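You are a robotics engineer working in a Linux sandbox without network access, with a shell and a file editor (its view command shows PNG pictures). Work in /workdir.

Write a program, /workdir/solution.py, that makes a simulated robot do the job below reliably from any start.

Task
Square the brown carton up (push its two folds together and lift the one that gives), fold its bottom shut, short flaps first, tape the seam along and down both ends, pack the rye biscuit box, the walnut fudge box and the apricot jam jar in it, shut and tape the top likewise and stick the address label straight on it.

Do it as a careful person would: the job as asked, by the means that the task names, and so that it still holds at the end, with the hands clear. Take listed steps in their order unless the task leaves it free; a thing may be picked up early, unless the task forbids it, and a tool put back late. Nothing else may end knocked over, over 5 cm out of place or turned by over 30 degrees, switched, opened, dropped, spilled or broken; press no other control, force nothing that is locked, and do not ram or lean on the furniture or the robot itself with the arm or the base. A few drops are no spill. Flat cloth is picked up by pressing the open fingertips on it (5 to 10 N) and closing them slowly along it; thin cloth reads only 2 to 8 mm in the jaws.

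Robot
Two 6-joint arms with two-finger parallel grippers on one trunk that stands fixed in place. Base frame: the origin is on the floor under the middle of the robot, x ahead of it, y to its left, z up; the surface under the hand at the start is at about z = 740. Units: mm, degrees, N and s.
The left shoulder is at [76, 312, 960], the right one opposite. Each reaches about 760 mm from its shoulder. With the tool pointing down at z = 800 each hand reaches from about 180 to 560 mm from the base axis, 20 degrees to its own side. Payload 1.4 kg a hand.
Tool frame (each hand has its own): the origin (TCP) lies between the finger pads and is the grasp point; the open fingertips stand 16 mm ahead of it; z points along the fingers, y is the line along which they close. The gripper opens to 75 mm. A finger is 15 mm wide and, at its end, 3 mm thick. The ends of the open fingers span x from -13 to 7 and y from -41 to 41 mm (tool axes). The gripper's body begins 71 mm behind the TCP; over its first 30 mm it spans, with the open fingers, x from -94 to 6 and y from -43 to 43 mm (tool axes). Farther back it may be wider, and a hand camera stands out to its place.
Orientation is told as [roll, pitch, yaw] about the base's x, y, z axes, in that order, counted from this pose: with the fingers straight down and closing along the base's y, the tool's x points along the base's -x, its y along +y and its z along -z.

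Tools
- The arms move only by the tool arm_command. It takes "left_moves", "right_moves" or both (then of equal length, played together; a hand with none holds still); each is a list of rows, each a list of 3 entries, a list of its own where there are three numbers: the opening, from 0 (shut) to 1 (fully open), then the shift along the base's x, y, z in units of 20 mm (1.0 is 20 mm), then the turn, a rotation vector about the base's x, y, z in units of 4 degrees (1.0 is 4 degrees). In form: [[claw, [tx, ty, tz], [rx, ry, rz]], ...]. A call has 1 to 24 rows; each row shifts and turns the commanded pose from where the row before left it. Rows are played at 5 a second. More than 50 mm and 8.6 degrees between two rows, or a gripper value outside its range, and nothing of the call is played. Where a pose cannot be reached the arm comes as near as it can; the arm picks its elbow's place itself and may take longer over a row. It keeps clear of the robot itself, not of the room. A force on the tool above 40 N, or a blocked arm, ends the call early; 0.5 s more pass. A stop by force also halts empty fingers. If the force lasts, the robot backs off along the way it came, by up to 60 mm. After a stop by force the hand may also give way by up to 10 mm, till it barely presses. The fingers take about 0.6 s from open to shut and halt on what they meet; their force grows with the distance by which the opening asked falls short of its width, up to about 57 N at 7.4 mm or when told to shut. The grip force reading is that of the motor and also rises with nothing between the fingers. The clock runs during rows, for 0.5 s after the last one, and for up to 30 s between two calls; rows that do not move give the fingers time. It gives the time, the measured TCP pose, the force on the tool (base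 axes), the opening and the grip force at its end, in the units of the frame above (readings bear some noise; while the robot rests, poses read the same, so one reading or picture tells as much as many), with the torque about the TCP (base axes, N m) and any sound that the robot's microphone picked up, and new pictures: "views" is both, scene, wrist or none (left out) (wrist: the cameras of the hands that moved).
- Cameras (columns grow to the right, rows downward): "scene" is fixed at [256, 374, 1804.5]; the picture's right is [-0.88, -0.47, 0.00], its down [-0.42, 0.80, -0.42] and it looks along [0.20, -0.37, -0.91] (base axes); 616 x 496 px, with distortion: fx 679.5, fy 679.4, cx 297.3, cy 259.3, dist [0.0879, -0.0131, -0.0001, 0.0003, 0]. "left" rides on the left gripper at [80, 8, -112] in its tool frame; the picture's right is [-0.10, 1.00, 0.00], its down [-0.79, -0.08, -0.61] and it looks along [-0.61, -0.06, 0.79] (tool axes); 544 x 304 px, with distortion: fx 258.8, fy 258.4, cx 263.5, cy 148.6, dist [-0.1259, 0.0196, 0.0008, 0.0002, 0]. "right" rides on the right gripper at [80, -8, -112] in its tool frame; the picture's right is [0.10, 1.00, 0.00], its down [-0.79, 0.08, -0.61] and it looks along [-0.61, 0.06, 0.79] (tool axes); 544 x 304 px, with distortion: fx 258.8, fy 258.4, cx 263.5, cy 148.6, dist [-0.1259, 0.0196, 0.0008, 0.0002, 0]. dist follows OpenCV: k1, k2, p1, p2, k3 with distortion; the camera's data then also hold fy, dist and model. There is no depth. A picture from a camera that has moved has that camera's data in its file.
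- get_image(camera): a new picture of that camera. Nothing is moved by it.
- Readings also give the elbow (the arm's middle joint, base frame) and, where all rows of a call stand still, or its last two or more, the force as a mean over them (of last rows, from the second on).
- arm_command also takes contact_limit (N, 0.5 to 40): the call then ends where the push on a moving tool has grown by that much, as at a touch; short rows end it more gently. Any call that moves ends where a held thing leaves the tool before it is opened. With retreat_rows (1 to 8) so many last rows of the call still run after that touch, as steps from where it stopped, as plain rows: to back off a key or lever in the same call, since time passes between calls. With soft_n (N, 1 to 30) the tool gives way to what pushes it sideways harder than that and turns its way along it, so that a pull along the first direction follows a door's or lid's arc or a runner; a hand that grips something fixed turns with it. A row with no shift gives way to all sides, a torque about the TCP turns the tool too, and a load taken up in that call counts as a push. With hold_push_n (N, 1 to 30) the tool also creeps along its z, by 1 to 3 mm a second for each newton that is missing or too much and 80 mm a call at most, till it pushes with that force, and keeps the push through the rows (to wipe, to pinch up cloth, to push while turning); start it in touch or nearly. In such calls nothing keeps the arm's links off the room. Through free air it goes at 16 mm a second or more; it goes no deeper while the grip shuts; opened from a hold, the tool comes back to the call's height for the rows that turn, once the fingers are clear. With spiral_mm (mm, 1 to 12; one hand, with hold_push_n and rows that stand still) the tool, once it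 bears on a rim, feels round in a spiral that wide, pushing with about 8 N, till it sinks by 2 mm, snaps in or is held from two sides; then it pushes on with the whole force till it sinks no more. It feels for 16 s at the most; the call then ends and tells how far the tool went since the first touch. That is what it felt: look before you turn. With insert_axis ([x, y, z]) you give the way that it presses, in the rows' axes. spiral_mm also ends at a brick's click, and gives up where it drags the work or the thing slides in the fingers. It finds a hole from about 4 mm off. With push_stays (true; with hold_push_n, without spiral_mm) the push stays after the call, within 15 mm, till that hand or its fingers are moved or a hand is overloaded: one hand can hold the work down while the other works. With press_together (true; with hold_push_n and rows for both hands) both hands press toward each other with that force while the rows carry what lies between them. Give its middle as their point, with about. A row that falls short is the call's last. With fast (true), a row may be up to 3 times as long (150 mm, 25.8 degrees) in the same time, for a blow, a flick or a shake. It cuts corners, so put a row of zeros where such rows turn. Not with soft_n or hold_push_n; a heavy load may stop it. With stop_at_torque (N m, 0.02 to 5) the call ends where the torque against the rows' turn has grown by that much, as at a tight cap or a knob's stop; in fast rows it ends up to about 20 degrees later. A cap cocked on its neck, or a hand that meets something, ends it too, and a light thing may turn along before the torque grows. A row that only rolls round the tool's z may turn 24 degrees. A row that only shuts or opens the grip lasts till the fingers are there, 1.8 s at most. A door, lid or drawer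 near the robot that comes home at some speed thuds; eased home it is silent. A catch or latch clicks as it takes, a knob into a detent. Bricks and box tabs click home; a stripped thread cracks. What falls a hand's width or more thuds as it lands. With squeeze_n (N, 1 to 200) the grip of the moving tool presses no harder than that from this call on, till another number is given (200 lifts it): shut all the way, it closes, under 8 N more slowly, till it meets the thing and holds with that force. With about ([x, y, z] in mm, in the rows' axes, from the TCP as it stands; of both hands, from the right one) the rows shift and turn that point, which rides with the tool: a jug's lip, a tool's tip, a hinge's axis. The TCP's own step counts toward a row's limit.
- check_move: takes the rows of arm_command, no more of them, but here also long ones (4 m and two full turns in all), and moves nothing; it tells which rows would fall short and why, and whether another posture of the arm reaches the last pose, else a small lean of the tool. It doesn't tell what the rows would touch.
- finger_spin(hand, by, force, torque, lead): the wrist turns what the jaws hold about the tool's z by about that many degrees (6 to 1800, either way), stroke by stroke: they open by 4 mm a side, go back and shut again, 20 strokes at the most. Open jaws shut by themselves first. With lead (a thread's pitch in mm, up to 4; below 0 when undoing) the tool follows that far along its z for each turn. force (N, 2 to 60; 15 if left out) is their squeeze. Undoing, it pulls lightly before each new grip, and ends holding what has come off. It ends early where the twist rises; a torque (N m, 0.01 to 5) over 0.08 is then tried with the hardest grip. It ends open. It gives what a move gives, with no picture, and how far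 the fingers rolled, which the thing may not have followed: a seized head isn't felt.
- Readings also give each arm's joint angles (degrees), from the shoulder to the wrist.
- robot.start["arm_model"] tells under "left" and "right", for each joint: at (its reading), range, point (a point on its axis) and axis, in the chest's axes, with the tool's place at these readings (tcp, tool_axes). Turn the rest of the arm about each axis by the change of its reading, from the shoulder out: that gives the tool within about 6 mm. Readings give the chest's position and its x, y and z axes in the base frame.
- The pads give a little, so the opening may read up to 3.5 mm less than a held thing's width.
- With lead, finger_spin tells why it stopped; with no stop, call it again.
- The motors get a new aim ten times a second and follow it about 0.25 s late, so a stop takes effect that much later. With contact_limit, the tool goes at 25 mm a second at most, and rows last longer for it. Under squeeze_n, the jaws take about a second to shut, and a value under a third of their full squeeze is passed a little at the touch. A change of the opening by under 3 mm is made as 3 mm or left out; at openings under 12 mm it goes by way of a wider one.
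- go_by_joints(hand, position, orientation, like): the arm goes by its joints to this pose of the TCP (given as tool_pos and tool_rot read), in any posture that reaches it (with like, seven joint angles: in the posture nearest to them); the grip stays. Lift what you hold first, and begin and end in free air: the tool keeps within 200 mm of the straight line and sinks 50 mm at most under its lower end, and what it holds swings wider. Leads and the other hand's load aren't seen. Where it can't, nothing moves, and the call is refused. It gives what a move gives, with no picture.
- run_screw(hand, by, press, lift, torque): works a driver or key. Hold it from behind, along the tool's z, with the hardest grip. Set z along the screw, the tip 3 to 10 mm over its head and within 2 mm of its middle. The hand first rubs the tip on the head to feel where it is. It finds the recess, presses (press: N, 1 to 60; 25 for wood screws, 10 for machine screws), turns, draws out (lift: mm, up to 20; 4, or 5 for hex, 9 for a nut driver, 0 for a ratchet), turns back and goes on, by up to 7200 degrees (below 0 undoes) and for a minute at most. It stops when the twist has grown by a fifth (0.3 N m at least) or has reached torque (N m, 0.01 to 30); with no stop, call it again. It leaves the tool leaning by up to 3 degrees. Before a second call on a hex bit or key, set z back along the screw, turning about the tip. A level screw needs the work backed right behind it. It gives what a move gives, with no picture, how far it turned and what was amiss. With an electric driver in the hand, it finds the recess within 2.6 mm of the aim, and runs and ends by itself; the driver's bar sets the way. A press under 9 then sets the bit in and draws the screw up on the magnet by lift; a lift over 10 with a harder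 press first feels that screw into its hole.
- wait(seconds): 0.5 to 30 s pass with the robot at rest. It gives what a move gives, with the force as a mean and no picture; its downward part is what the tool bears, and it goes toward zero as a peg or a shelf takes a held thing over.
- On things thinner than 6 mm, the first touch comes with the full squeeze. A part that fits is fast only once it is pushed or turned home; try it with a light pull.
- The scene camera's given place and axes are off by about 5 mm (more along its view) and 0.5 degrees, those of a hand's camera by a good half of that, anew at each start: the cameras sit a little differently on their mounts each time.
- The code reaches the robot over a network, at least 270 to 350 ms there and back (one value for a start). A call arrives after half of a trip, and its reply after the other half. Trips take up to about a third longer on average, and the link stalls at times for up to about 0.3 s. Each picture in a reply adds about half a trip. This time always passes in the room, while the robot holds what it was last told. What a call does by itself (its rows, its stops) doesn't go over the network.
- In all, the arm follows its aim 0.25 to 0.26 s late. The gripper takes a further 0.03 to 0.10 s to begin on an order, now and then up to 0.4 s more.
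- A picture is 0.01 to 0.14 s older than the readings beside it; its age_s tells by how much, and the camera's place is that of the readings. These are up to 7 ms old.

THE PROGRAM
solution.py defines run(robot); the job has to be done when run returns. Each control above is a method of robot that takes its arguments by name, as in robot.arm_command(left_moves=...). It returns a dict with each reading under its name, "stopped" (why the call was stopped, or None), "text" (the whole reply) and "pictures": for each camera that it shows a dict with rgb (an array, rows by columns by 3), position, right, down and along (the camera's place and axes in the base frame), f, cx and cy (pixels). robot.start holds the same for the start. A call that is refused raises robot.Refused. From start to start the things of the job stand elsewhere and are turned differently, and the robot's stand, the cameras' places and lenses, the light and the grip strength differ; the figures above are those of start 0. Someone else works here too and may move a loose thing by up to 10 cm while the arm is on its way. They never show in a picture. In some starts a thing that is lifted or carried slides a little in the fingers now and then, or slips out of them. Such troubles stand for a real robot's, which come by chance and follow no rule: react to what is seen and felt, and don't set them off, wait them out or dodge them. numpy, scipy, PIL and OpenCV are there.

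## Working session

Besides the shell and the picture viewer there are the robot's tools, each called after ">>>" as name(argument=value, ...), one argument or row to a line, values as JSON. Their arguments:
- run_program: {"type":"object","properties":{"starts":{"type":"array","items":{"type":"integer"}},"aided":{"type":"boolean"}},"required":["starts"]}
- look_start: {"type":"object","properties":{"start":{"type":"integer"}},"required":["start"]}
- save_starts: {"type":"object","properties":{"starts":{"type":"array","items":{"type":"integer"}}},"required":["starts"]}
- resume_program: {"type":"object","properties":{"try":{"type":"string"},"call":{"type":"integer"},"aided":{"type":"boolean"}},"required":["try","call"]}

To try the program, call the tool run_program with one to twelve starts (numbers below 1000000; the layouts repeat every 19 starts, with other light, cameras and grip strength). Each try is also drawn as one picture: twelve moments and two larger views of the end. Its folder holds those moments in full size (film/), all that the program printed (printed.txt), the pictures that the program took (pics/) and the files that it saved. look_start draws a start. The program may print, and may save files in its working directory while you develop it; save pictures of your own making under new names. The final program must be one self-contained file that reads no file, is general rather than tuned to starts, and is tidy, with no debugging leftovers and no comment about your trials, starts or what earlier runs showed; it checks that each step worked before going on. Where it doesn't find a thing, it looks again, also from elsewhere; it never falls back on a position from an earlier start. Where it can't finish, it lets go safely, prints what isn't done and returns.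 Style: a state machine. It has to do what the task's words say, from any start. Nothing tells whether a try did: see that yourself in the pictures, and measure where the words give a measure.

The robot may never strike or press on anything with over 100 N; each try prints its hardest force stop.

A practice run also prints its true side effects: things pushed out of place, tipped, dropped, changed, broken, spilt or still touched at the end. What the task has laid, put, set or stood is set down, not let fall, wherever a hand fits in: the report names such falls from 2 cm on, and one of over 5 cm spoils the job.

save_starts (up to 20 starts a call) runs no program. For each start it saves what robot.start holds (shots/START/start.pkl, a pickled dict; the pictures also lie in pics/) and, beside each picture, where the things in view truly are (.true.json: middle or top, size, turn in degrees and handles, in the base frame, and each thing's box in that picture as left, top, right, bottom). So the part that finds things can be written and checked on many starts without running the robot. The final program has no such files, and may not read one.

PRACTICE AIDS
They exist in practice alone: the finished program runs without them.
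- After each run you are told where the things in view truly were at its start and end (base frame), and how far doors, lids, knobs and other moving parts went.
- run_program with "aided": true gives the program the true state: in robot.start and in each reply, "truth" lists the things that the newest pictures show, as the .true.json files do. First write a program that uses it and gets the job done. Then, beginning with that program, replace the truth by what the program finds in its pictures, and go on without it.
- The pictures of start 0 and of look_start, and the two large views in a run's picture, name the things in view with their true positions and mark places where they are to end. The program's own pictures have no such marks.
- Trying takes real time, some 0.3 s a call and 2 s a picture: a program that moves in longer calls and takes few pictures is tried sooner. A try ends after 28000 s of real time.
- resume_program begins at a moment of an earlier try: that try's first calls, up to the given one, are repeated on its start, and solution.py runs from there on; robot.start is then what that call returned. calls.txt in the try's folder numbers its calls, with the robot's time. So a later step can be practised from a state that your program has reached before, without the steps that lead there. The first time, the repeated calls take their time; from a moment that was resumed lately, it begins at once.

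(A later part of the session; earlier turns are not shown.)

View /workdir/runs/155_start185/film.png

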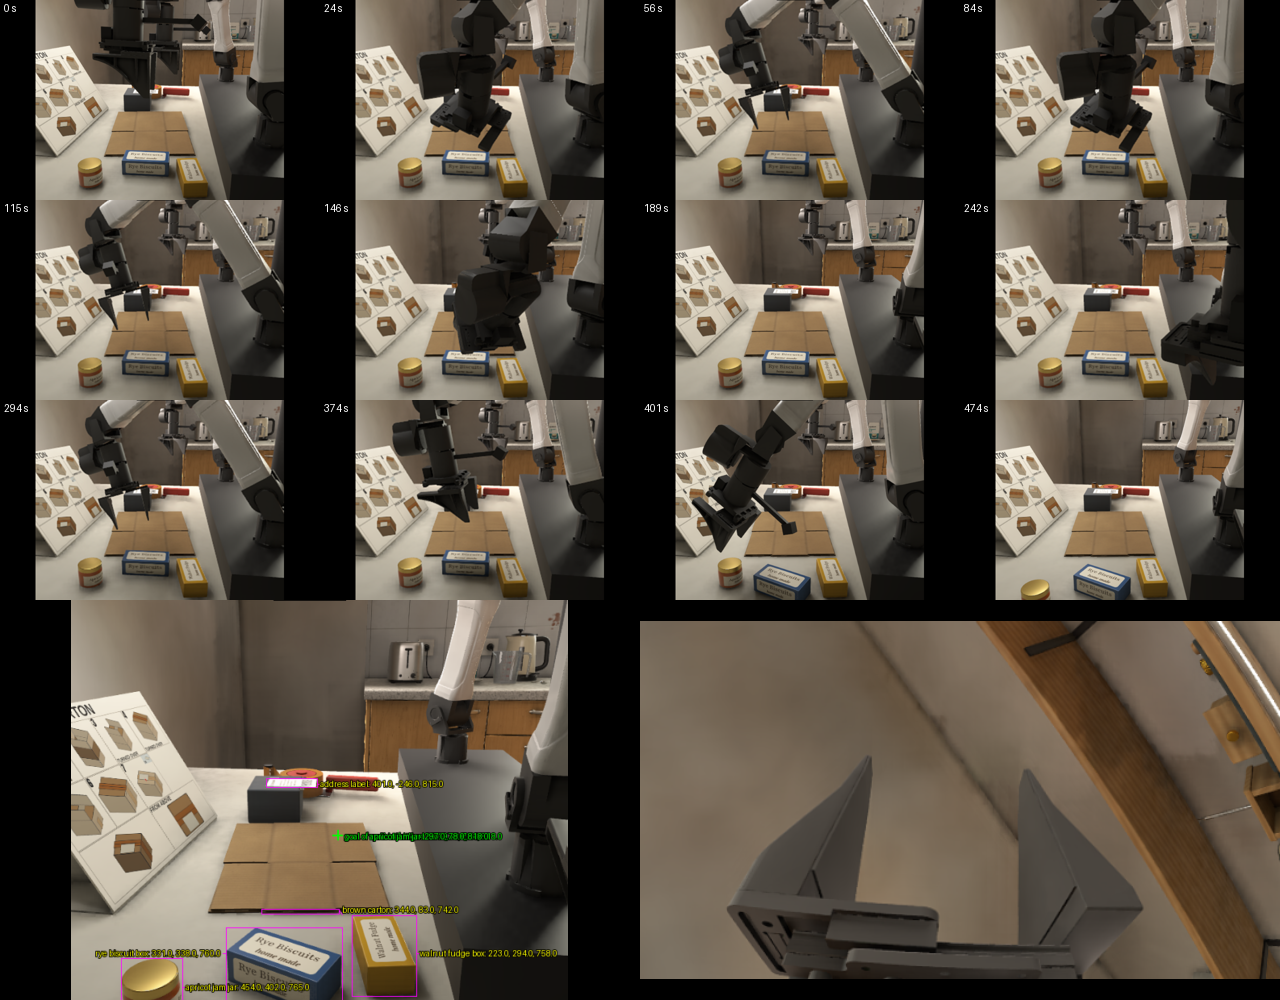

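View /workdir/runs/155_start190/film.png

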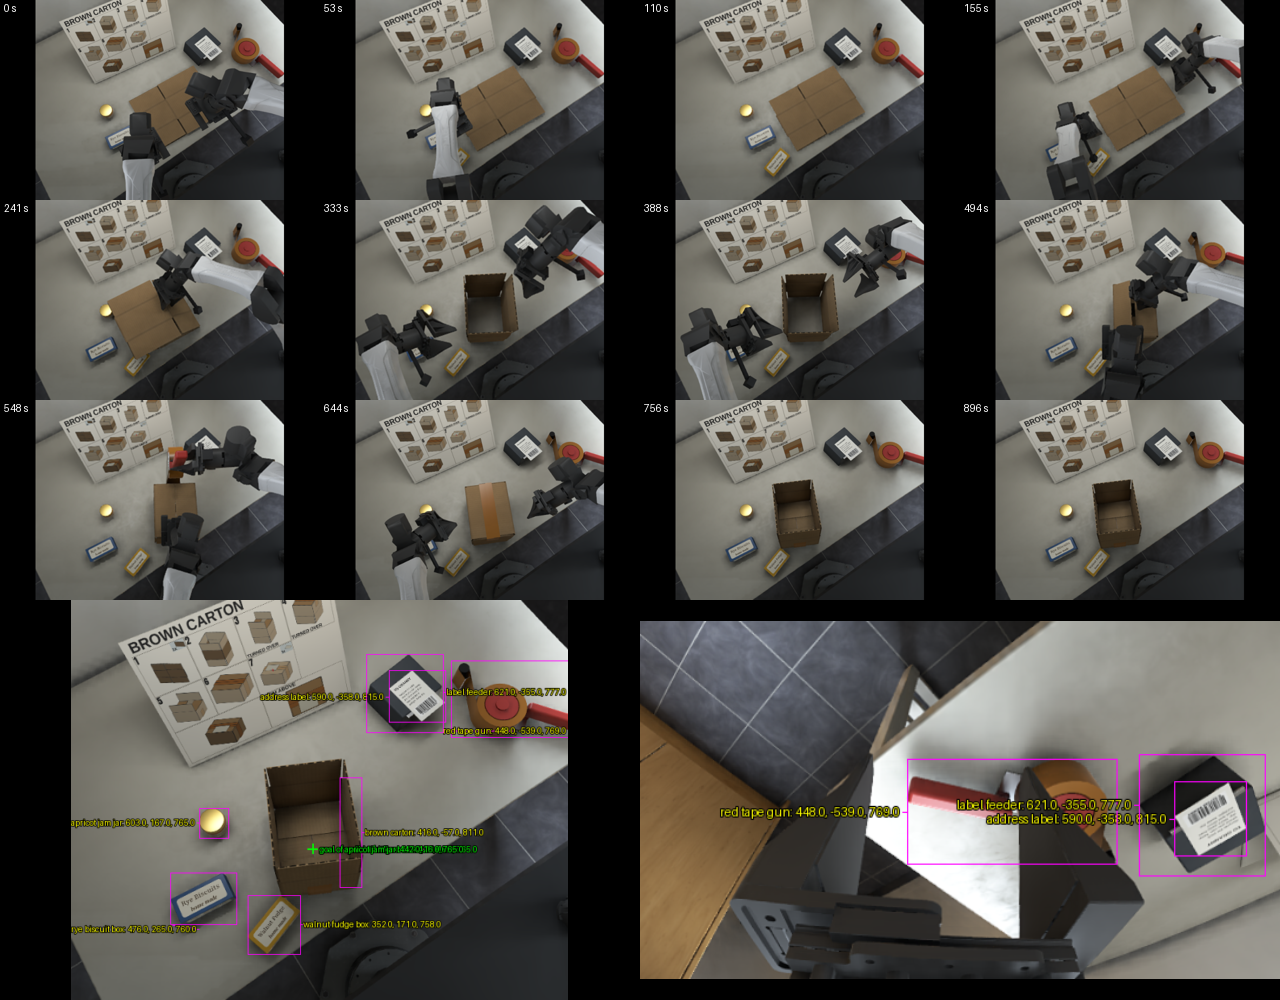

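```bash
cd /workdir; cat src/a_arms.py
```

```text
"""Square a carton up, shut and tape it, pack it and label it, with two arms.

Lengths are in mm, angles in degrees, forces in N. The parts, in order: geometry,
the arms, the cameras, what is known of the room, and the job as a state machine.
"""
import re
from collections import Counter, namedtuple
from contextlib import contextmanager, suppress
from itertools import product

import cv2
import numpy as np
from scipy.ndimage import gaussian_filter1d
from scipy.sparse.csgraph import dijkstra
from scipy.spatial.transform import Rotation


class Trouble(Exception):
    """A step did not work."""


class Blocked(Trouble):
    """An arm met something."""


# ---------------------------------------------------------------- geometry

X, Y, Z = np.eye(3)
DOWN = np.diag([-1., 1., -1.])
TABLE = 740.

# aim: where the tool is to be once the joints have given way, if that is not p.
Pose = namedtuple('Pose', 'p R grip aim', defaults=(None, None, None))
Block = namedtuple('Block', 'mid axes half stuff')


def vec(*values):
    return np.array(values, float)


def norm(v):
    return np.linalg.norm(v, axis=-1)


def unit(v):
    return np.asarray(v, float) / norm(v)


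def at_most(v, length):
    return v * min(1, length / max(norm(v), 1e-9))


def sin(angle):
    return np.sin(np.radians(angle))


def cos(angle):
    return np.cos(np.radians(angle))


def atan2(y, x):
    return np.degrees(np.arctan2(y, x))


def wrap(angle, period=360):
    return (angle + period / 2) % period - period / 2


def ramp(x, zero, one):
    return np.clip((x - zero) / (one - zero), 0, 1)


def turn(rotvec):
    return cv2.Rodrigues(np.radians(rotvec).astype(float))[0]


def turn_of(R):
    return np.degrees(Rotation.from_matrix(R).as_rotvec())


def rot(axis, angle):
    return turn(unit(axis) * angle)


def heading(azimuth, dip=0):
    return vec(cos(azimuth) * cos(dip), sin(azimuth) * cos(dip), -sin(dip))


def frame(z, y=None, x=None):
    """Axes with the given z, and y or x as near to the given one as can be."""
    z = unit(z)
    if y is None:
        y = np.cross(z, x)
    y = unit(y - z * (y @ z))
    return np.column_stack([np.cross(y, z), y, z])


def block(mid, size, stuff='other', axes=np.eye(3)):
    return Block(np.asarray(mid, float), axes, np.asarray(size, float) / 2, stuff)


def drum(mid, radius, height, stuff):
    return [block(mid, (1.966 * radius, .526 * radius, height), stuff, rot(Z, t)) for t in range(0, 180, 30)]


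def sheet(corner, u, v, thickness=3.5):
    normal = unit(np.cross(u, v))
    axes = np.column_stack([unit(u), unit(v), normal])
    return block(corner + (u + v) / 2, (norm(u), norm(v), thickness), 'card', axes)


def moved(blocks, p, R):
    return [Block(p + R @ b.mid, R @ b.axes, b.half, b.stuff) for b in blocks]


def stacked(blocks):
    return [np.array([b[i] for b in blocks]) for i in range(3)]


def scatter(blocks):
    """Points all over the blocks' middle planes."""
    grid = np.array(list(product(np.linspace(-1, 1, 7), np.linspace(-1, 1, 5), [0])))
    return np.vstack([b.mid + (grid * b.half) @ b.axes.T for b in blocks])


def distances(points, blocks):
    """From each point to the nearest block; below zero inside it."""
    mid, axes, half = stacked(blocks)
    local = points @ axes.transpose(1, 0, 2).reshape(3, -1) - np.einsum('bi,bij->bj', mid, axes).ravel()
    out = np.abs(local.reshape(points.shape[:-1] + (-1, 3))) - half
    return (norm(np.maximum(out, 0)) + np.minimum(out.max(-1), 0)).min(-1)


# ---------------------------------------------------------------- the arms

HANDS = ('left', 'right')
SIDE = {'left': 1, 'right': -1}
OTHER = {'left': 'right', 'right': 'left'}
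LIMITS = np.array([[-148, 173], [-88, 118], [2, 175], [-88, 88], [2, 178], [-118, 118]], float)
STIFFNESS = vec(300, 280, 300, 15, 14, 11)  # N m per radian
UPPER_ARM, FOREARM, ELBOW_BEND = 264., np.hypot(245, 60), atan2(60, 245)
STRETCHED = 32  # with the elbow's angle below this, the joints' friction reads as a great force
FOLDED = 158  # with it above this, the hand comes near its own shoulder
OPENING = 75.
FINGER_BALLS = 16
LOADED_SAG = 20
PLATFORM = block((-80, 0, 435), (450, 860, 870))
# The robot keeps its arms this far from its platform and mast.
BODY = [block((-67, 0, 440), (476, 860, 880)), block((-60, 0, 1300), (150, 150, 900))]


def solve(hand, p, R):
    """Joint angles for a pose, and by how many degrees they stay inside their limits."""
    side = SIDE[hand]
    wrist = p - 166.3 * R[:, 2] - 44 * R[:, 0] - (60, 300 * side, 960)
    swivel = atan2(wrist[1], wrist[0])
    local = rot(Z, -swivel) @ R
    yaw = atan2(local[1, 2], np.hypot(local[0, 2], local[2, 2]))
    pitch = atan2(-local[2, 2], local[0, 2])
    rest = (rot(Y, pitch) @ rot(Z, yaw)).T @ local
    out, up = norm(wrist[:2]) - 20 - 74 * cos(pitch), wrist[2] + 74 * sin(pitch)
    span = max(np.hypot(out, up), 20)
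    shoulder, elbow = np.degrees(np.arccos(np.clip([
        (UPPER_ARM ** 2 + span ** 2 - FOREARM ** 2) / (2 * UPPER_ARM * span),
        (UPPER_ARM ** 2 + FOREARM ** 2 - span ** 2) / (2 * UPPER_ARM * FOREARM)], -1, 1)))
    lift = 90 - atan2(up, out) - shoulder
    fore = lift + 90 - elbow + ELBOW_BEND
    roll = atan2(rest[2, 1], rest[1, 1])
    q = vec(-side * swivel, lift, 90 + fore - lift, pitch - fore, 90 + side * yaw, -side * roll)
    slack = min((q - LIMITS[:, 0]).min(), (LIMITS[:, 1] - q).min(), .6 * (UPPER_ARM + FOREARM - span))
    return q, slack


def slack(hand, pose):
    return solve(hand, pose.p, pose.R)[1]


def chain(hand, q):
    """For rows of joint angles: the TCP, the tool's axes, and a point and the axis of each joint."""
    side = SIDE[hand]
    q = np.atleast_2d(q) - (0, 0, 90, 0, 90, 0)
    links = (((0, 0, 0), -side * Z), ((20, 0, 0), Y), ((0, 0, 264), Y),
             ((245, 0, 60), Y), ((74, 0, 0), side * Z), ((0, 0, 0), -side * X))
    at, R, points, axes = vec(60, 300 * side, 960), np.tile(np.eye(3), (len(q), 1, 1)), [], []
    for angles, (step, axis) in zip(q.T, links):
        at = at + R @ vec(*step)
        points.append(at)
        axes.append(R @ axis)
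        R = R @ Rotation.from_rotvec(np.radians(angles)[:, None] * axis).as_matrix()
    R = R @ rot(Y, 90)
    return at + R @ vec(44, 0, 166.3), R, np.stack(points, 1), np.stack(axes, 1)


def pose_of(hand, q):
    p, R = chain(hand, q)[:2]
    return Pose(p[0], R[0])


def offset_pose(hand, pose, offsets):
    return pose_of(hand, solve(hand, pose.p, pose.R)[0] + offsets)


def within_limits(hand, pose):
    """The pose, tilted about its TCP as far as the wrist's limits call for."""
    for _ in range(4):
        q = solve(hand, pose.p, pose.R)[0]
        allowed = np.clip(q, LIMITS[:, 0] + 1.5, LIMITS[:, 1] - 1.5)
        if np.abs(allowed - q)[3:].max() > .3:
            pose = pose._replace(R=pose_of(hand, allowed).R)
    return pose


def pushing(hand, pose, *loads):
    """What to command so that the soft joints leave the tool at pose while it exerts loads (force, point)."""
    q = solve(hand, pose.p, pose.R)[0]
    points, axes = (part[0] for part in chain(hand, q)[2:])
    torque = sum((np.cross(at - points, force) * axes).sum(1) for force, at in loads) / 1000
    return pose_of(hand, q + np.degrees(torque / STIFFNESS))._replace(grip=pose.grip, aim=pose.p)


def tip_corner(R, along, grip=0):
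    """The corner of the fingertips that leads along that direction, in tool axes."""
    local = R.T @ along
    return vec(7 if local[0] > 0 else -13, (3 + grip * OPENING / 2) * np.sign(local[1]), 16)


def balls(hand, q, grip, load=()):
    """Middles and radii of balls that cover the arm, for rows of joint angles."""
    half = grip * OPENING / 2
    finger = ((-3, 2, 9, 9), (-6, 4, -6, 13), (-28, 4, -10, 11), (-8, 7, -28, 15), (-48, 6, -30, 14),
              (-10, 9, -54, 17), (-42, 9, -54, 17), (-76, 9, -54, 17))
    tool = [(x, s * (half + y), z, r) for x, y, z, r in finger for s in (1, -1)]
    tool += [(x, y, -80, 19) for x in (-78, -44, -10) for y in (-29, 0, 29)]
    tool += [(-80, 0, -106, 20), (-44, 0, -115, 35), (-44, 0, -150, 35)]
    tool += [(x, 8 * SIDE[hand], -112, r) for x, r in ((10, 11), (32, 11), (54, 11), (80, 21))]
    tool = np.array(tool + list(load), float)
    p, R, points, _ = chain(hand, q)
    middles, radii = [p[:, None] + tool[:, :3] @ R.transpose(0, 2, 1)], list(tool[:, 3])
    for a, b, count, radius in ((4, 3, 3, 37), (3, 2, 7, 36), (2, 1, 7, 38)):
        along = np.linspace(0, 1, count)[:, None]
        middles.append(points[:, a, None] + (points[:, b, None] - points[:, a, None]) * along)
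        radii += [radius] * count
    return np.concatenate(middles, 1), np.array(radii)


def gaps(balls_a, balls_b):
    """For each row and each of the first balls, how far it is from the nearest of the second."""
    (a, radii_a), (b, radii_b) = balls_a, balls_b
    squares = (a ** 2).sum(-1)[..., None] + (b ** 2).sum(-1)[:, None] - 2 * a @ b.transpose(0, 2, 1)
    return (np.sqrt(np.maximum(squares, 0)) - radii_b).min(-1) - radii_a


def room(steps, blocks, load=(), enough=25):
    """The least that the arms have to spare over steps of poses, to their limits, the blocks and each other.

    The load is the right hand's.
    """
    least, covers = enough, {}
    for hand in HANDS:
        rows = [i for i, step in enumerate(steps) if hand in step]
        if rows:
            q, spare = zip(*(solve(hand, *steps[i][hand][:2]) for i in rows))
            grip = max(steps[i][hand].grip or 0 for i in rows)
            middles, radii = balls(hand, np.array(q), grip, load if hand == 'right' else ())
            covers[hand] = (np.array(rows), middles, radii)
            stretch = 1.5 * (min(angles[2] for angles in q) - STRETCHED)
            least = min(least, 2 * min(spare), stretch, (distances(middles, blocks + BODY) - radii).min(),
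                        (middles[..., 2] - radii)[:, FINGER_BALLS:].min() - TABLE)
    if len(covers) == 2:
        _, *both = np.intersect1d(covers['left'][0], covers['right'][0], return_indices=True)
        if len(both[0]):
            pair = [(middles[rows, FINGER_BALLS:], radii[FINGER_BALLS:])
                    for rows, (_, middles, radii) in zip(both, covers.values())]
            least = min(least, gaps(*pair).min())
    return least


def arm_blocks(hand, pose, pad):
    """The arm as the cameras see it; the fingers and their base come first."""
    blocks = []
    for s in (1, -1):
        for z, back in ((8, -20), (-8, -38), (-24, -58), (-40, -80), (-60, -95)):
            thick = 3 + (24 - z) * .27
            mid = ((back + 7) / 2, s * (pose.grip * OPENING + thick) / 2, z)
            blocks.append(block(mid, vec(7 - back, thick, 18) + pad))
    blocks += [block((-44, 0, -82), vec(104, 96, 30) + pad), block((-44, 0, -150), vec(66, 66, 120) + pad),
               block((35, 8 * SIDE[hand], -112), vec(120, 24, 26) + pad)]
    blocks = moved(blocks, pose.p, pose.R)
    points = chain(hand, solve(hand, pose.p, pose.R)[0])[2][0]
    for a, b in zip(points[1:4], points[2:5]):
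        axes = frame(b - a, y=np.cross(b - a, Z) + 1e-6)
        blocks.append(block((a + b) / 2, vec(80, 90, norm(b - a) + 50) + pad, axes=axes))
    return blocks


class Arms:
    """Both arms, in true poses: the joints' offsets are taken out of readings and commands."""

    def __init__(self, robot):
        self.robot = robot
        self.reply = robot.start
        self.offsets = {hand: np.zeros(6) for hand in HANDS}
        self.trim = {hand: np.zeros(3) for hand in HANDS}
        self.load = {hand: () for hand in HANDS}
        self.sent = {hand: self.reading(hand) for hand in HANDS}
        self.heard = ''
        self.random = np.random.default_rng(0)

    def gap(self, hand):
        return self.reply[hand + '_finger_gap']

    def force(self, hand):
        return vec(*self.reply[hand + '_ft_force'])

    def reading(self, hand):
        R = Rotation.from_euler('xyz', self.reply[hand + '_tool_rot'], degrees=True).as_matrix() @ DOWN
        return Pose(vec(*self.reply[hand + '_tool_pos']), R, float(np.clip(self.gap(hand) / OPENING, 0, 1)))

    def pose(self, hand):
        reading = self.reading(hand)
        return offset_pose(hand, reading, self.offsets[hand])._replace(grip=reading.grip)

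    def goal(self, hand):
        return offset_pose(hand, self.sent[hand], self.offsets[hand])._replace(grip=self.sent[hand].grip)

    def wait(self, seconds):
        self.reply = self.robot.wait(seconds=seconds)

    def rows(self, hand, poses):
        """The rows that take the hand through the poses; the last one is noted as sent."""
        rows = []
        for pose in poses:
            old, new = self.sent[hand], within_limits(hand, offset_pose(hand, pose, -self.offsets[hand]))
            shift, swing = at_most(new.p - old.p, 49), at_most(turn_of(new.R @ old.R.T), 8.5)
            rows.append([float(pose.grip), (shift / 20).tolist(), (swing / 4).tolist()])
            self.sent[hand] = Pose(old.p + shift, turn(swing) @ old.R, float(pose.grip))
        return rows

    def play(self, tracks, **options):
        """Plays one pose a row for each hand; tells whether a touch that was asked for ended it."""
        first, count = 0, max(map(len, tracks.values()))
        while first < count:
            part = range(first, min(first + 24, count))
            moves = {hand + '_moves': self.rows(hand, [track[min(i, len(track) - 1)] for i in part])
                     for hand, track in tracks.items()}
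            self.reply = self.robot.arm_command(**moves, **options)
            text, stopped = self.reply['text'], str(self.reply['stopped'] or '')
            self.heard += ' '.join(line for line in text.split('\n') if 'heard' in line)
            short = [float(length) for length in re.findall(r'short by ([\d.]+) mm', text)]
            if stopped or short:
                for hand in tracks:
                    self.sent[hand] = self.reading(hand)._replace(grip=self.sent[hand].grip)
            if 'left the tool' in stopped and not any(self.load[hand] for hand in tracks):
                first += max(int(re.search(r'\d+', stopped)[0]) - 1, 1)
            elif stopped and 'contact_limit' in options:
                return True
            elif stopped:
                raise Blocked(stopped)
            else:
                first += 24
        return False

    def move(self, step=30, swing=7, rest=0, learn=0, **given):
        """Goes straight through the poses given for each hand, both in step.

        learn is the share of the last pose's miss that is added to the moves that follow.
        """
        ways = {hand: given.pop(hand) for hand in HANDS if hand in given}
        ways = {hand: way if isinstance(way, list) else [way] for hand, way in ways.items()}
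        now = {hand: self.goal(hand) for hand in ways}
        tracks = {hand: [] for hand in ways}
        for k in range(max(map(len, ways.values()))):
            to = {}
            for hand, way in ways.items():
                p, R, grip, _ = way[min(k, len(way) - 1)]
                to[hand] = Pose(now[hand].p if p is None else p + self.trim[hand],
                                now[hand].R if R is None else R, now[hand].grip if grip is None else grip)
            turns = {hand: turn_of(to[hand].R @ now[hand].R.T) for hand in ways}
            need = max(max(norm(to[hand].p - now[hand].p) / step, norm(turns[hand]) / swing) for hand in ways)
            count = max(int(np.ceil(need - .01)), 1)
            for hand in ways:
                for part in np.arange(1, count + 1) / count:
                    p = now[hand].p + (to[hand].p - now[hand].p) * part
                    tracks[hand].append(Pose(p, turn(turns[hand] * part) @ now[hand].R, to[hand].grip))
            now = to
        touched = self.play({hand: track + track[-1:] * rest for hand, track in tracks.items()}, **given)
        if learn and not touched:
            for hand, way in ways.items():
                self.correct(hand, way[-1], learn)
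        return touched

    def together(self, steps, **options):
        return self.move(**{hand: [step[hand] for step in steps] for hand in steps[0]}, **options)

    def correct(self, hand, pose, share):
        if pose.p is not None:
            miss = (pose.p if pose.aim is None else pose.aim) - self.pose(hand).p
            self.trim[hand] = at_most(self.trim[hand] + share * miss, 16)

    def untrim(self, *hands):
        for hand in hands or HANDS:
            self.trim[hand] = np.zeros(3)

    def shift(self, hand, by, grip=None, **options):
        return self.move(**{hand: Pose(self.goal(hand).p - self.trim[hand] + by, None, grip)}, **options)

    def jaws(self, hand, grip, **options):
        self.move(**{hand: Pose(None, None, grip)}, rest=2, **options)

    def clearance(self, hand, q, grip, blocks):
        """For rows of joint angles, how far each of the arm's balls is from the blocks and the other arm."""
        middles, radii = mine = balls(hand, q, grip, self.load[hand])
        other = self.pose(OTHER[hand])
        theirs = balls(OTHER[hand], solve(OTHER[hand], other.p, other.R)[0], other.grip, self.load[OTHER[hand]])
        sagged = middles - Z * (LOADED_SAG if self.load[hand] else 0)
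        things = np.minimum(distances(sagged, blocks + BODY), sagged[..., 2] - TABLE) - radii
        return np.minimum(things, gaps(mine, theirs))

    def route(self, hand, start, end, blocks):
        """Joint angles to pass through on a way that keeps clear of everything."""
        grip = max(start.grip, end.grip)
        ends = np.array([solve(hand, pose.p, pose.R)[0] for pose in (start, end)])
        at_ends = self.clearance(hand, ends, grip, blocks)
        weights = vec(6, 6, 5, 4, 3.5, 2)

        def free(q, margin):
            away = norm((q[:, None] - ends) * weights)[..., None]
            need = np.minimum((at_ends - 3 + .12 * away).min(1), margin)
            return (self.clearance(hand, q, grip, blocks) >= need).all(1)

        def between(a, b):
            return np.linspace(a, b, int(norm((b - a) * weights) / 14) + 2)

        low, high = LIMITS[:, 0] + 3, LIMITS[:, 1] - 3
        high[2] = max(FOLDED, *ends[:, 2])
        nearby = [solve(hand, pose.p + by, pose.R)[0] for pose in (start, end)
                  for by in (Z * 45, Z * 110, -pose.R[:, 2] * 45, -pose.R[:, 2] * 100)]
        for margin, spread in ((22, 8), (20, 16), (14, 28), (8, 20), (2, 35)):
            line = ends[0] + (ends[1] - ends[0]) * self.random.uniform(-.1, 1.1, (90, 1))
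            drawn = line + self.random.normal(size=(90, 6)) * spread + vec(0, -.6, 0, 0, 0, 0) * spread
            drawn = np.clip(np.vstack([nearby, drawn]), low, high)
            graph = np.vstack([ends, drawn[free(drawn, margin)]])
            cost, tried = norm((graph[:, None] - graph) * weights) + 15, set()
            for _ in range(120):
                length, before = dijkstra(cost, indices=1, return_predecessors=True)
                if not np.isfinite(length[0]):
                    break
                way = [0]
                while way[-1] != 1:
                    way.append(before[way[-1]])
                for a, b in zip(way, way[1:]):
                    if (a, b) not in tried and not free(between(graph[a], graph[b]), margin).all():
                        cost[a, b] = cost[b, a] = 0
                        break
                    tried.add((a, b))
                else:
                    return graph[way]
        raise Trouble(f'the {hand} arm finds no free way')

    def catch_up(self, hand):
        """After a stop the robot's aim may not be the one that was sent; a free hand shows where it is."""
        reading, sent = self.reading(hand), self.sent[hand]
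        sag = Z * (7 if self.load[hand] else 3)
        if norm(reading.p + sag - sent.p) > 9 or norm(turn_of(reading.R @ sent.R.T)) > 5:
            self.sent[hand] = Pose(reading.p + sag, reading.R, sent.grip)

    def travel(self, hand, pose, blocks, step=35):
        """Goes to a pose through free air, round the blocks, and notes by how much it missed."""
        self.catch_up(hand)
        start = self.goal(hand)
        pose = within_limits(hand, pose)._replace(grip=start.grip if pose.grip is None else pose.grip)
        if slack(hand, pose) < 0:
            raise Trouble(f'the {hand} arm cannot reach its place')
        way = self.route(hand, start, pose, blocks)
        p, R = chain(hand, np.vstack([np.linspace(a, b, 100) for a, b in zip(way, way[1:])]))[:2]
        moves, swings = norm(np.diff(p, axis=0)), norm(turn_of(R[1:] @ R[:-1].transpose(0, 2, 1)))
        gone = np.cumsum(np.maximum(moves, 3 * swings))
        pace = np.minimum(1, .4 + np.minimum(gone, gone[-1] - gone) / 120)
        rows = np.cumsum(np.maximum(moves / step, swings / 7.5) / pace)
        picks = np.searchsorted(rows, np.linspace(0, rows[-1], int(rows[-1]) + 2)[1:-1])
        track = [Pose(p[i], R[i], pose.grip) for i in (*picks, -1)]
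        self.untrim(hand)
        self.play({hand: track})
        if norm(self.pose(hand).p - pose.p) > (45 if self.load[hand] else 25):
            raise Blocked(f'the {hand} hand did not get to its place')
        self.correct(hand, pose, .9)
```

```bash
cd /workdir; sed -n 1,330p src/d_job.py
```

```text
# ---------------------------------------------------------------- the job

THINGS = ('flat carton', 'feeder', 'gun', RYE, FUDGE, JAR)
CARTONS = ('flat carton', 'lying carton', 'bottom', 'carton on end', 'top')
UNKNOWN = [block((400, 0, 780), (600, 1400, 80)), block((700, 0, 900), (300, 900, 400))]
# Where a hand's camera looks from and at, counted from the things on its side, and the roll of its wrist.
VIEWS = (((60, 60, 330), (0, 50, 0), 0), ((-130, 110, 300), (20, 0, 0), 80), ((90, -110, 280), (0, 0, 0), -50),
         ((-60, -100, 300), (0, 40, 0), -90), ((30, 90, 260), (-20, -90, 0), 60), ((110, 20, 250), (-20, -20, 0), 0))
# The same in the base frame, for the left hand, as long as a thing is missing.
FURTHER_VIEWS = (((400, 450, 1060), (430, 460, 740)), ((330, 80, 1080), (650, -30, 820)),
                 ((300, 340, 1050), (320, 360, 740)), ((470, 330, 1050), (540, 340, 740)),
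                 ((370, 530, 1050), (430, 570, 740)))
# Where a hand's camera looks from to find one thing again, counted from that thing.
EYES = {'left': ((-70, 40, 265), (40, -60, 295), (-110, 120, 245)),
        'right': ((-30, 20, 295), (-110, -60, 265), (40, 90, 285))}
# The heights at which the left and the right fingers meet the folds, try by try.
FOLD_HEIGHTS = ((3.2, 7.6), (3.2, 9), (4.4, 7.6), (3.2, 6.2), (4.4, 9.3), (2.6, 5))
FLAT_OUTLINE = np.array([(u, v, 0) for u, v in product(np.linspace(-101, 251, 30), np.linspace(-128, 128, 22))
                         if abs(u - 75) == 176 or abs(v) == 128])
SCOOP_DIPS = (42, 50)
SLIDES = range(0, 151, 30)
SLIDE_ERROR = vec(0, 12, -4)  # a slid carton may stay this far toward the edge of the right hand's reach
# The roller's place along the seam and over it, the gun's lean, and its push along the seam and upward.
TAPE_START = ((-116, -48, 12, 9, 1), (-116, -30, 12, 9, 1), (-116, -5, 12, 9, 2), (-116, 12, 12, 7, 3),
              (-112, 23, 10, 3, 1), (-103, 21, 8, 2), (-96, 14, 6, 2, -7), (-55, 14, 5, 2, -8), (-15, 14, 5, 2, -8))
TAPE_END = ((20, 14, 15, 1, -7), (55, 14, 30, 1, -7), (85, 14, 45, 1, -6), (104, 14, 54, 1, -6),
            (118, 12, 57, 0, -5), (131, 2, 59), (131, -10, 59), (116, -16, 59, -7), (116, -36, 59, -7))
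TAPE_CUT = ((116, -56, 59, -7), (116, -56, 48, -6), (116, -56, 38, -5), (117, -56, 30, -5))
# The left hand's way into the carton for each of the goods: along the seam, across it, height, dip and lean.
WAYS_IN = {name: [(s, across * part, z, dip, lean * part) for s, z, dip, part in (
    (-5, 985, 72, 0), (-5, 950, 78, 0), (-8, 900, 80, .3), (-12, 860, 80, .6), (-16, 820, 80, 1), (-16, 777, 80, 1))]
    for name, across, lean in ((RYE, 34, 12), (FUDGE, -30, -12))}
WAYS_IN[JAR] = [(-40, 0, 975, 60), (-42, 0, 930, 60), (-60, 0, 905, 60),
                (-62, 0, 860, 59), (-62, 0, 820, 55), (-62, 0, 777, 54)]

TASKS = ('square the carton up', 'fold and tape the bottom', *(f'pack the {name}' for name in GOODS),
         'fold and tape the top', 'put the tape gun back', 'stick the label on')
CARTON_STATES = ('make_room', 'square', 'overbend', 'stand_up', 'place_carton', 'true_up', 'spread', 'fold_short',
                 'fold_long', 'refold', 'hold_flaps', 'check_seam', 'turn_over', 'set_upright')
# Where the job takes up again when a state has failed, if not with that same state.
RETRY = {**dict.fromkeys(CARTON_STATES, 'find_carton'), 'tape': 'regrip_gun',
         'pick_goods': 'put_goods_back', 'pack': 'put_goods_back', 'lay_flat': 'find_goods',
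         'lay_label': 'find_label', 'press_label': 'find_label'}
MOST_FAILURES, MOST_VISITS = 4, 20


class Job:
    """Each state is a method that does one step, checks it, and gives the next state or raises Trouble."""

    def __init__(self, robot):
        self.arms = Arms(robot)
        self.world = World(self.arms)
        self.state, self.failed, self.end = 'survey', None, 'bottom'
        self.todo, self.tries = list(TASKS), Counter()
        self.scene = View('scene', robot.start['pictures']['scene'], {}, [])
        self.parks = {hand: self.choose_park(hand) for hand in HANDS}
        self.leaflet, self.place, self.settled = None, None, False
        self.gun_home, self.gun_rest, self.taped, self.picked_at = None, None, False, None

    def run(self):
        while self.state != 'done':
            self.step()
        print('Not done: ' + '; '.join(self.todo) if self.todo else 'The parcel is packed, taped and labelled.')

    def step(self):
        self.tries['begun', self.state] += 1
        if self.tries['begun', self.state] > MOST_VISITS:
            self.state = 'stop'
        try:
            self.state = getattr(self, self.state)()
        except (Trouble, self.arms.robot.Refused, ArithmeticError, LookupError, ValueError) as trouble:
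            print(f'{self.state}: {trouble}')
            self.tries['failed', self.state, self.end] += 1
            self.failed, self.state = self.state, 'done' if self.state == 'stop' else 'recover'

    def tick(self, task):
        self.todo = [each for each in self.todo if each != task]

    # ------------------------------------------------------------ moving and looking

    def travel(self, hand, pose, *but, **options):
        self.arms.travel(hand, pose, self.world.blocks(*but), **options)

    def choose_park(self, hand):
        """A place at the side from which the arm hides little from the scene camera."""
        side = SIDE[hand]
        rays = np.array([(x, y, TABLE) for x in range(250, 700, 50) for y in range(-450, 451, 50)]) - self.scene.eye
        parks = [Pose(vec(x, y * side, 955), rot(Z, yaw * side) @ DOWN, 1)
                 for x, y, yaw in ((270, 520, 45), (200, 560, 60), (110, 580, 80), (20, 580, 98))]
        return min(parks, key=lambda park: (self.scene.cast(rays, arm_blocks(hand, park, 10))[0] >= 0).sum())

    def park(self, *hands):
        for hand in hands:
            if norm(self.arms.goal(hand).p - self.parks[hand].p) > 30:
                self.travel(hand, self.parks[hand])

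    def viewpoint(self, hand, eye, target, wrist=0, grip=1):
        """A free pose that shows the target from about there, with the wrist rolled about as asked."""
        best, blocks = (-np.inf, None), self.world.blocks()
        for share in (0, .2, .4, .7):
            poses = [looking(hand, eye + (vec(380, 260 * SIDE[hand], 1050) - eye) * share, target, roll)
                     for roll in range(0, 360, 15)]
            q, spare = map(np.array, zip(*(solve(hand, pose.p, pose.R) for pose in poses)))
            free = (spare > 3) & (self.arms.clearance(hand, q, grip, blocks).min(1) > 25)
            score = np.where(free, -np.abs(q[:, 5] - wrist) - 75 * share, -np.inf)
            if score.max() > best[0]:
                best = (score.max(), poses[score.argmax()]._replace(grip=grip))
        return best[1]

    def view_from(self, hand, eye, target, wrist=0):
        pose = self.viewpoint(hand, eye, target, wrist)
        if pose is not None:
            self.travel(hand, pose)
        return self.world.shoot(hand)

    def look(self, name, spread, views):
        """Finds a thing again that has shifted by about the spread, or else farther.

        Gives the share of its edges that shows there, or 0 if that is too little.
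        """
        world = self.world
        start, before = world.belief(), world[name]
        best = (0, 0, start, False)
        found_within = np.maximum(spread, np.resize((9, 9, 5, 0, 0, 0, 0, 0), len(spread)))
        for width, first in product((1, 2, None), range(len(views))):
            if best[3]:
                break
            world.believe(start)
            if width:
                world.loosen(name, np.multiply(spread, width))
            elif not world.locate(views[first], name, found_within):
                continue
            for view in views[first + (not width):] + views[:first]:
                world.observe(view, [name])
            found, count = world.count_edges(name, views)
            score = (found - .2 * count) * (1 if width else .85)
            if score > best[0] and found > .3 * count:
                likely = not width or (np.abs(world[name] - before) < 2 * width * np.add(spread, .3))[:3].all()
                best = (score, found / count, world.belief(), likely and found > .42 * count)
        world.believe(best[2])
        return best[1]

    def check_there(self, name, *hands):
        """Makes sure that nobody has moved a thing while the hands were on their way."""
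        world, views = self.world, self.shots('scene', *hands)
        before, place, spread = world.belief(), world[name], np.full(len(world[name]), 2)
        world.loosen(name, spread)
        found, count = world.count_edges(name, views)
        if found < .35 * count - 3:
            seen = self.look(name, spread, views)
            self.tries['hidden', self.state, name] += not seen
            if norm((world[name] - place)[:2]) > 12 if seen else self.tries['hidden', self.state, name] < 3:
                raise Trouble(f'the {name} is not where it was')
        world.believe(before)

    def tell_carton(self, guesses, views):
        """Takes the one of the guesses (name, state, spread) that shows best, and gives the state that follows."""
        world = self.world
        start, best = world.belief(), (0, None, None)
        for name, state, spread in guesses:
            world.forget(*CARTONS)
            world.put(name, state, 1)
            share = self.look(name, spread, views)
            if share > best[0] and not (name == 'lying carton' and world[name][3] < 14):
                best = (share, name, world[name])
            world.believe(start)
        world.forget(*CARTONS)
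        _, name, state = best
        if name is None:
            raise Trouble('the carton is not to be seen')
        world.put(name, state, 1)
        if name == 'lying carton':
            return 'overbend' if state[3] < 70 else 'stand_up'
        if name not in RIM:
            return 'make_room' if name == 'flat carton' else 'set_upright'
        self.end = name
        return 'turn_over' if name == 'bottom' and TASKS[1] not in self.todo else 'place_carton'

    def shots(self, *cameras):
        return [self.world.shoot(camera) for camera in cameras]

    def look_for(self, name):
        """Finds a loose thing again, with a hand from above and with the scene camera."""
        world, hand = self.world, 'left' if name in GOODS else 'right'
        for attempt, eye in enumerate(EYES[hand] * 2):
            aside = heading(self.arms.random.uniform(0, 360)) * 80 * (attempt >= 3)
            middle = vec(*world[name][:2], TABLE + 25) + aside
            if self.look(name, (12, 12, 8), [self.view_from(hand, middle + eye, middle), world.shoot('scene')]):
                return world[name]
            self.park(hand)
            world.locate(world.shoot('scene'), name)
        raise Trouble(f'the {name} is not to be seen')

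    def look_at_flat(self, spread):
        if not self.look('flat carton', spread, self.shots('scene', *HANDS)):
            raise Trouble('the flat carton is not to be seen')

    def table_edge(self):
        return self.leaflet[0] - 375

    def rim(self):
        return Rim(self.end, *self.world[self.end][:4])

    # ------------------------------------------------------------ survey

    def learn_from(self, view):
        """Refines the belief by the best of a few fits of the known things, unless too few of their edges show."""
        world = self.world
        most, start = .25, world.belief()
        best = start
        for _ in range(5):
            if world.things and most < .5:
                world.believe(start)
                found, count = np.sum(list(world.observe(view, world.things).values()), 0)
                if found > most * count:
                    most, best = found / count, world.belief()
        world.believe(best)

    def search_view(self, view):
        world = self.world
        self.learn_from(view)
        for name in THINGS:
            if name not in world.things:
                world.locate(view, name, (20, 20, 8))
        world.aim(view)
        if self.leaflet is None:
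            self.leaflet = next(iter(search(view, 'leaflet')), None)
        world.fixed = UNKNOWN[1:] if self.leaflet is None else standing(LEAFLET)(*self.leaflet)

    def missing(self):
        return [name for name in THINGS if name not in self.world.things] + ['leaflet'] * (self.leaflet is None)

    def survey(self):
        """Finds the things, and the errors of the joints and cameras from how the views disagree."""
        world = self.world
        world.fixed = UNKNOWN
        self.park(*HANDS)
        world.fixed = []
        self.search_view(world.shoot('scene'))
        for hand, away in (('left', vec(0, 170, 0)), ('right', vec(50, -320, 0))):
            middle = vec(*(world['flat carton'][:2] if 'flat carton' in world.things else (400, 80)), TABLE) + away
            mirror, fixed = vec(1, SIDE[hand], 1), world.fixed
            world.fixed = fixed + UNKNOWN[:1]
            views = [self.view_from(hand, middle + mirror * eye, middle + mirror * aim, wrist)
                     for eye, aim, wrist in VIEWS]
            self.park(hand)
            world.fixed = fixed
            world.measure_fingertips(hand, views)
            for view in views:
                self.search_view(view)
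        for hand in HANDS[::-1]:
            for eye, aim in FURTHER_VIEWS:
                if self.missing():
                    self.search_view(self.view_from(hand, *vec(1, SIDE[hand], 1) * (eye, aim)))
            self.park(hand)
        if self.missing():
            raise Trouble('not found: ' + ', '.join(self.missing()))
        self.arms.offsets = {hand: world[hand] for hand in HANDS}
        return 'make_room'

    # ------------------------------------------------------------ squaring up and standing up

    def stance(self, steps, alongs=(-10, -25, -38, 5, 20, 35), pitches=(0, 10, 20, 30, 40, -10, -20), leans=(30,)):
        """The most room that the hands can have, where along the folds that is, and how they tilt for it."""
        blocks = self.world.blocks('flat carton', 'lying carton')

        def merit(along, hand, pitch, lean):
            own = [{hand: step[hand]} for step in steps(along, [(pitch, lean)] * 2) if hand in step]
            return room(own, blocks, enough=16) - abs(pitch) / 10 + (lean - 30) * .8

        def best_tilt(along, hand):
            return max((merit(along, hand, *tilt), tilt) for tilt in product(pitches, leans))

        plans = []
        for along in alongs:
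            spare, tilts = zip(*(best_tilt(along, hand) for hand in HANDS))
            plans.append((min(spare) - abs(along + 5) / 12, along, tilts))
        return max(plans)

    def squeezing_stance(self, place, **options):
        def steps(*stance):
            sleeve = Sleeve(*place, *stance)
            return [sleeve.beside(7, (3, 4)), sleeve.squeezed(9, 28, (3, 8)), sleeve.squeezed(90, 4, (3, 8))]

        return self.stance(steps, **options)

    def sliding_room(self, place, shift):
        """The room for bending the carton over and for taking its flap, once it is slid to the right by so much."""
        blocks = self.world.blocks('flat carton', 'lying carton') + [PLATFORM]
        at = place + heading(place[2]) * shift
        clear = min(distances(scatter(lying_carton(*at, angle, 0)), blocks).min() for angle in (85, 135))
        if clear < -10:
            return clear - 6
        scoop = max(room([{'right': pose} for x, y, yaw in (at, at + SLIDE_ERROR)
                          for pose in scooping(upper_hinge(x, y, yaw, 89), yaw + 90, dip)[1::4]], blocks)
                    for dip in SCOOP_DIPS)
        return min(clear - 4, scoop)

    def later_room(self, place):
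        return max(self.sliding_room(place, shift) for shift in SLIDES)

    def roomier_place(self, place):
        """Where the flat carton can be drawn to have more room beside its folds."""
        blocks = self.world.blocks('flat carton')

        def clear(x, y, yaw):
            points = vec(x, y, TABLE + 6) + FLAT_OUTLINE @ rot(Z, yaw).T
            folds = x + min(cos(yaw) * u for u in (-101, 251))
            return min(distances(points, blocks).min(), points[:, 0].min() - 150, folds - self.table_edge() - 50)

        def merit(goal):
            if any(clear(*at) < min(at_first + .1 * norm(at - place) - 1, 8) for at in np.linspace(goal, place, 9)):
                return -np.inf
            near_flap = goal[0] + 100 * cos(goal[2]) + 145 * sin(goal[2])
            spare, cost = min(13, near_flap - 175), norm((goal - place) / (30, 30, 12))
            if spare - cost > best[0]:
                spare = min(spare, self.squeezing_stance(goal, alongs=(-35, -5, 30), pitches=(0, 25))[0])
            if spare - cost > best[0]:
                spare = min(spare, self.later_room(goal) + 4)
            return spare - cost

        at_first, best = clear(*place), (-np.inf, tuple(place))
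        best = max((merit(goal), tuple(goal)) for goal in (place, place if self.place is None else self.place))
        for spread, count in ((1, 200), (.4, 60), (.2, 30)):
            for goal in best[1] + self.arms.random.normal(size=(count, 3)) * (50, 35, 14) * spread:
                best = max(best, (merit(goal), tuple(goal)))
        return vec(*best[1])
```

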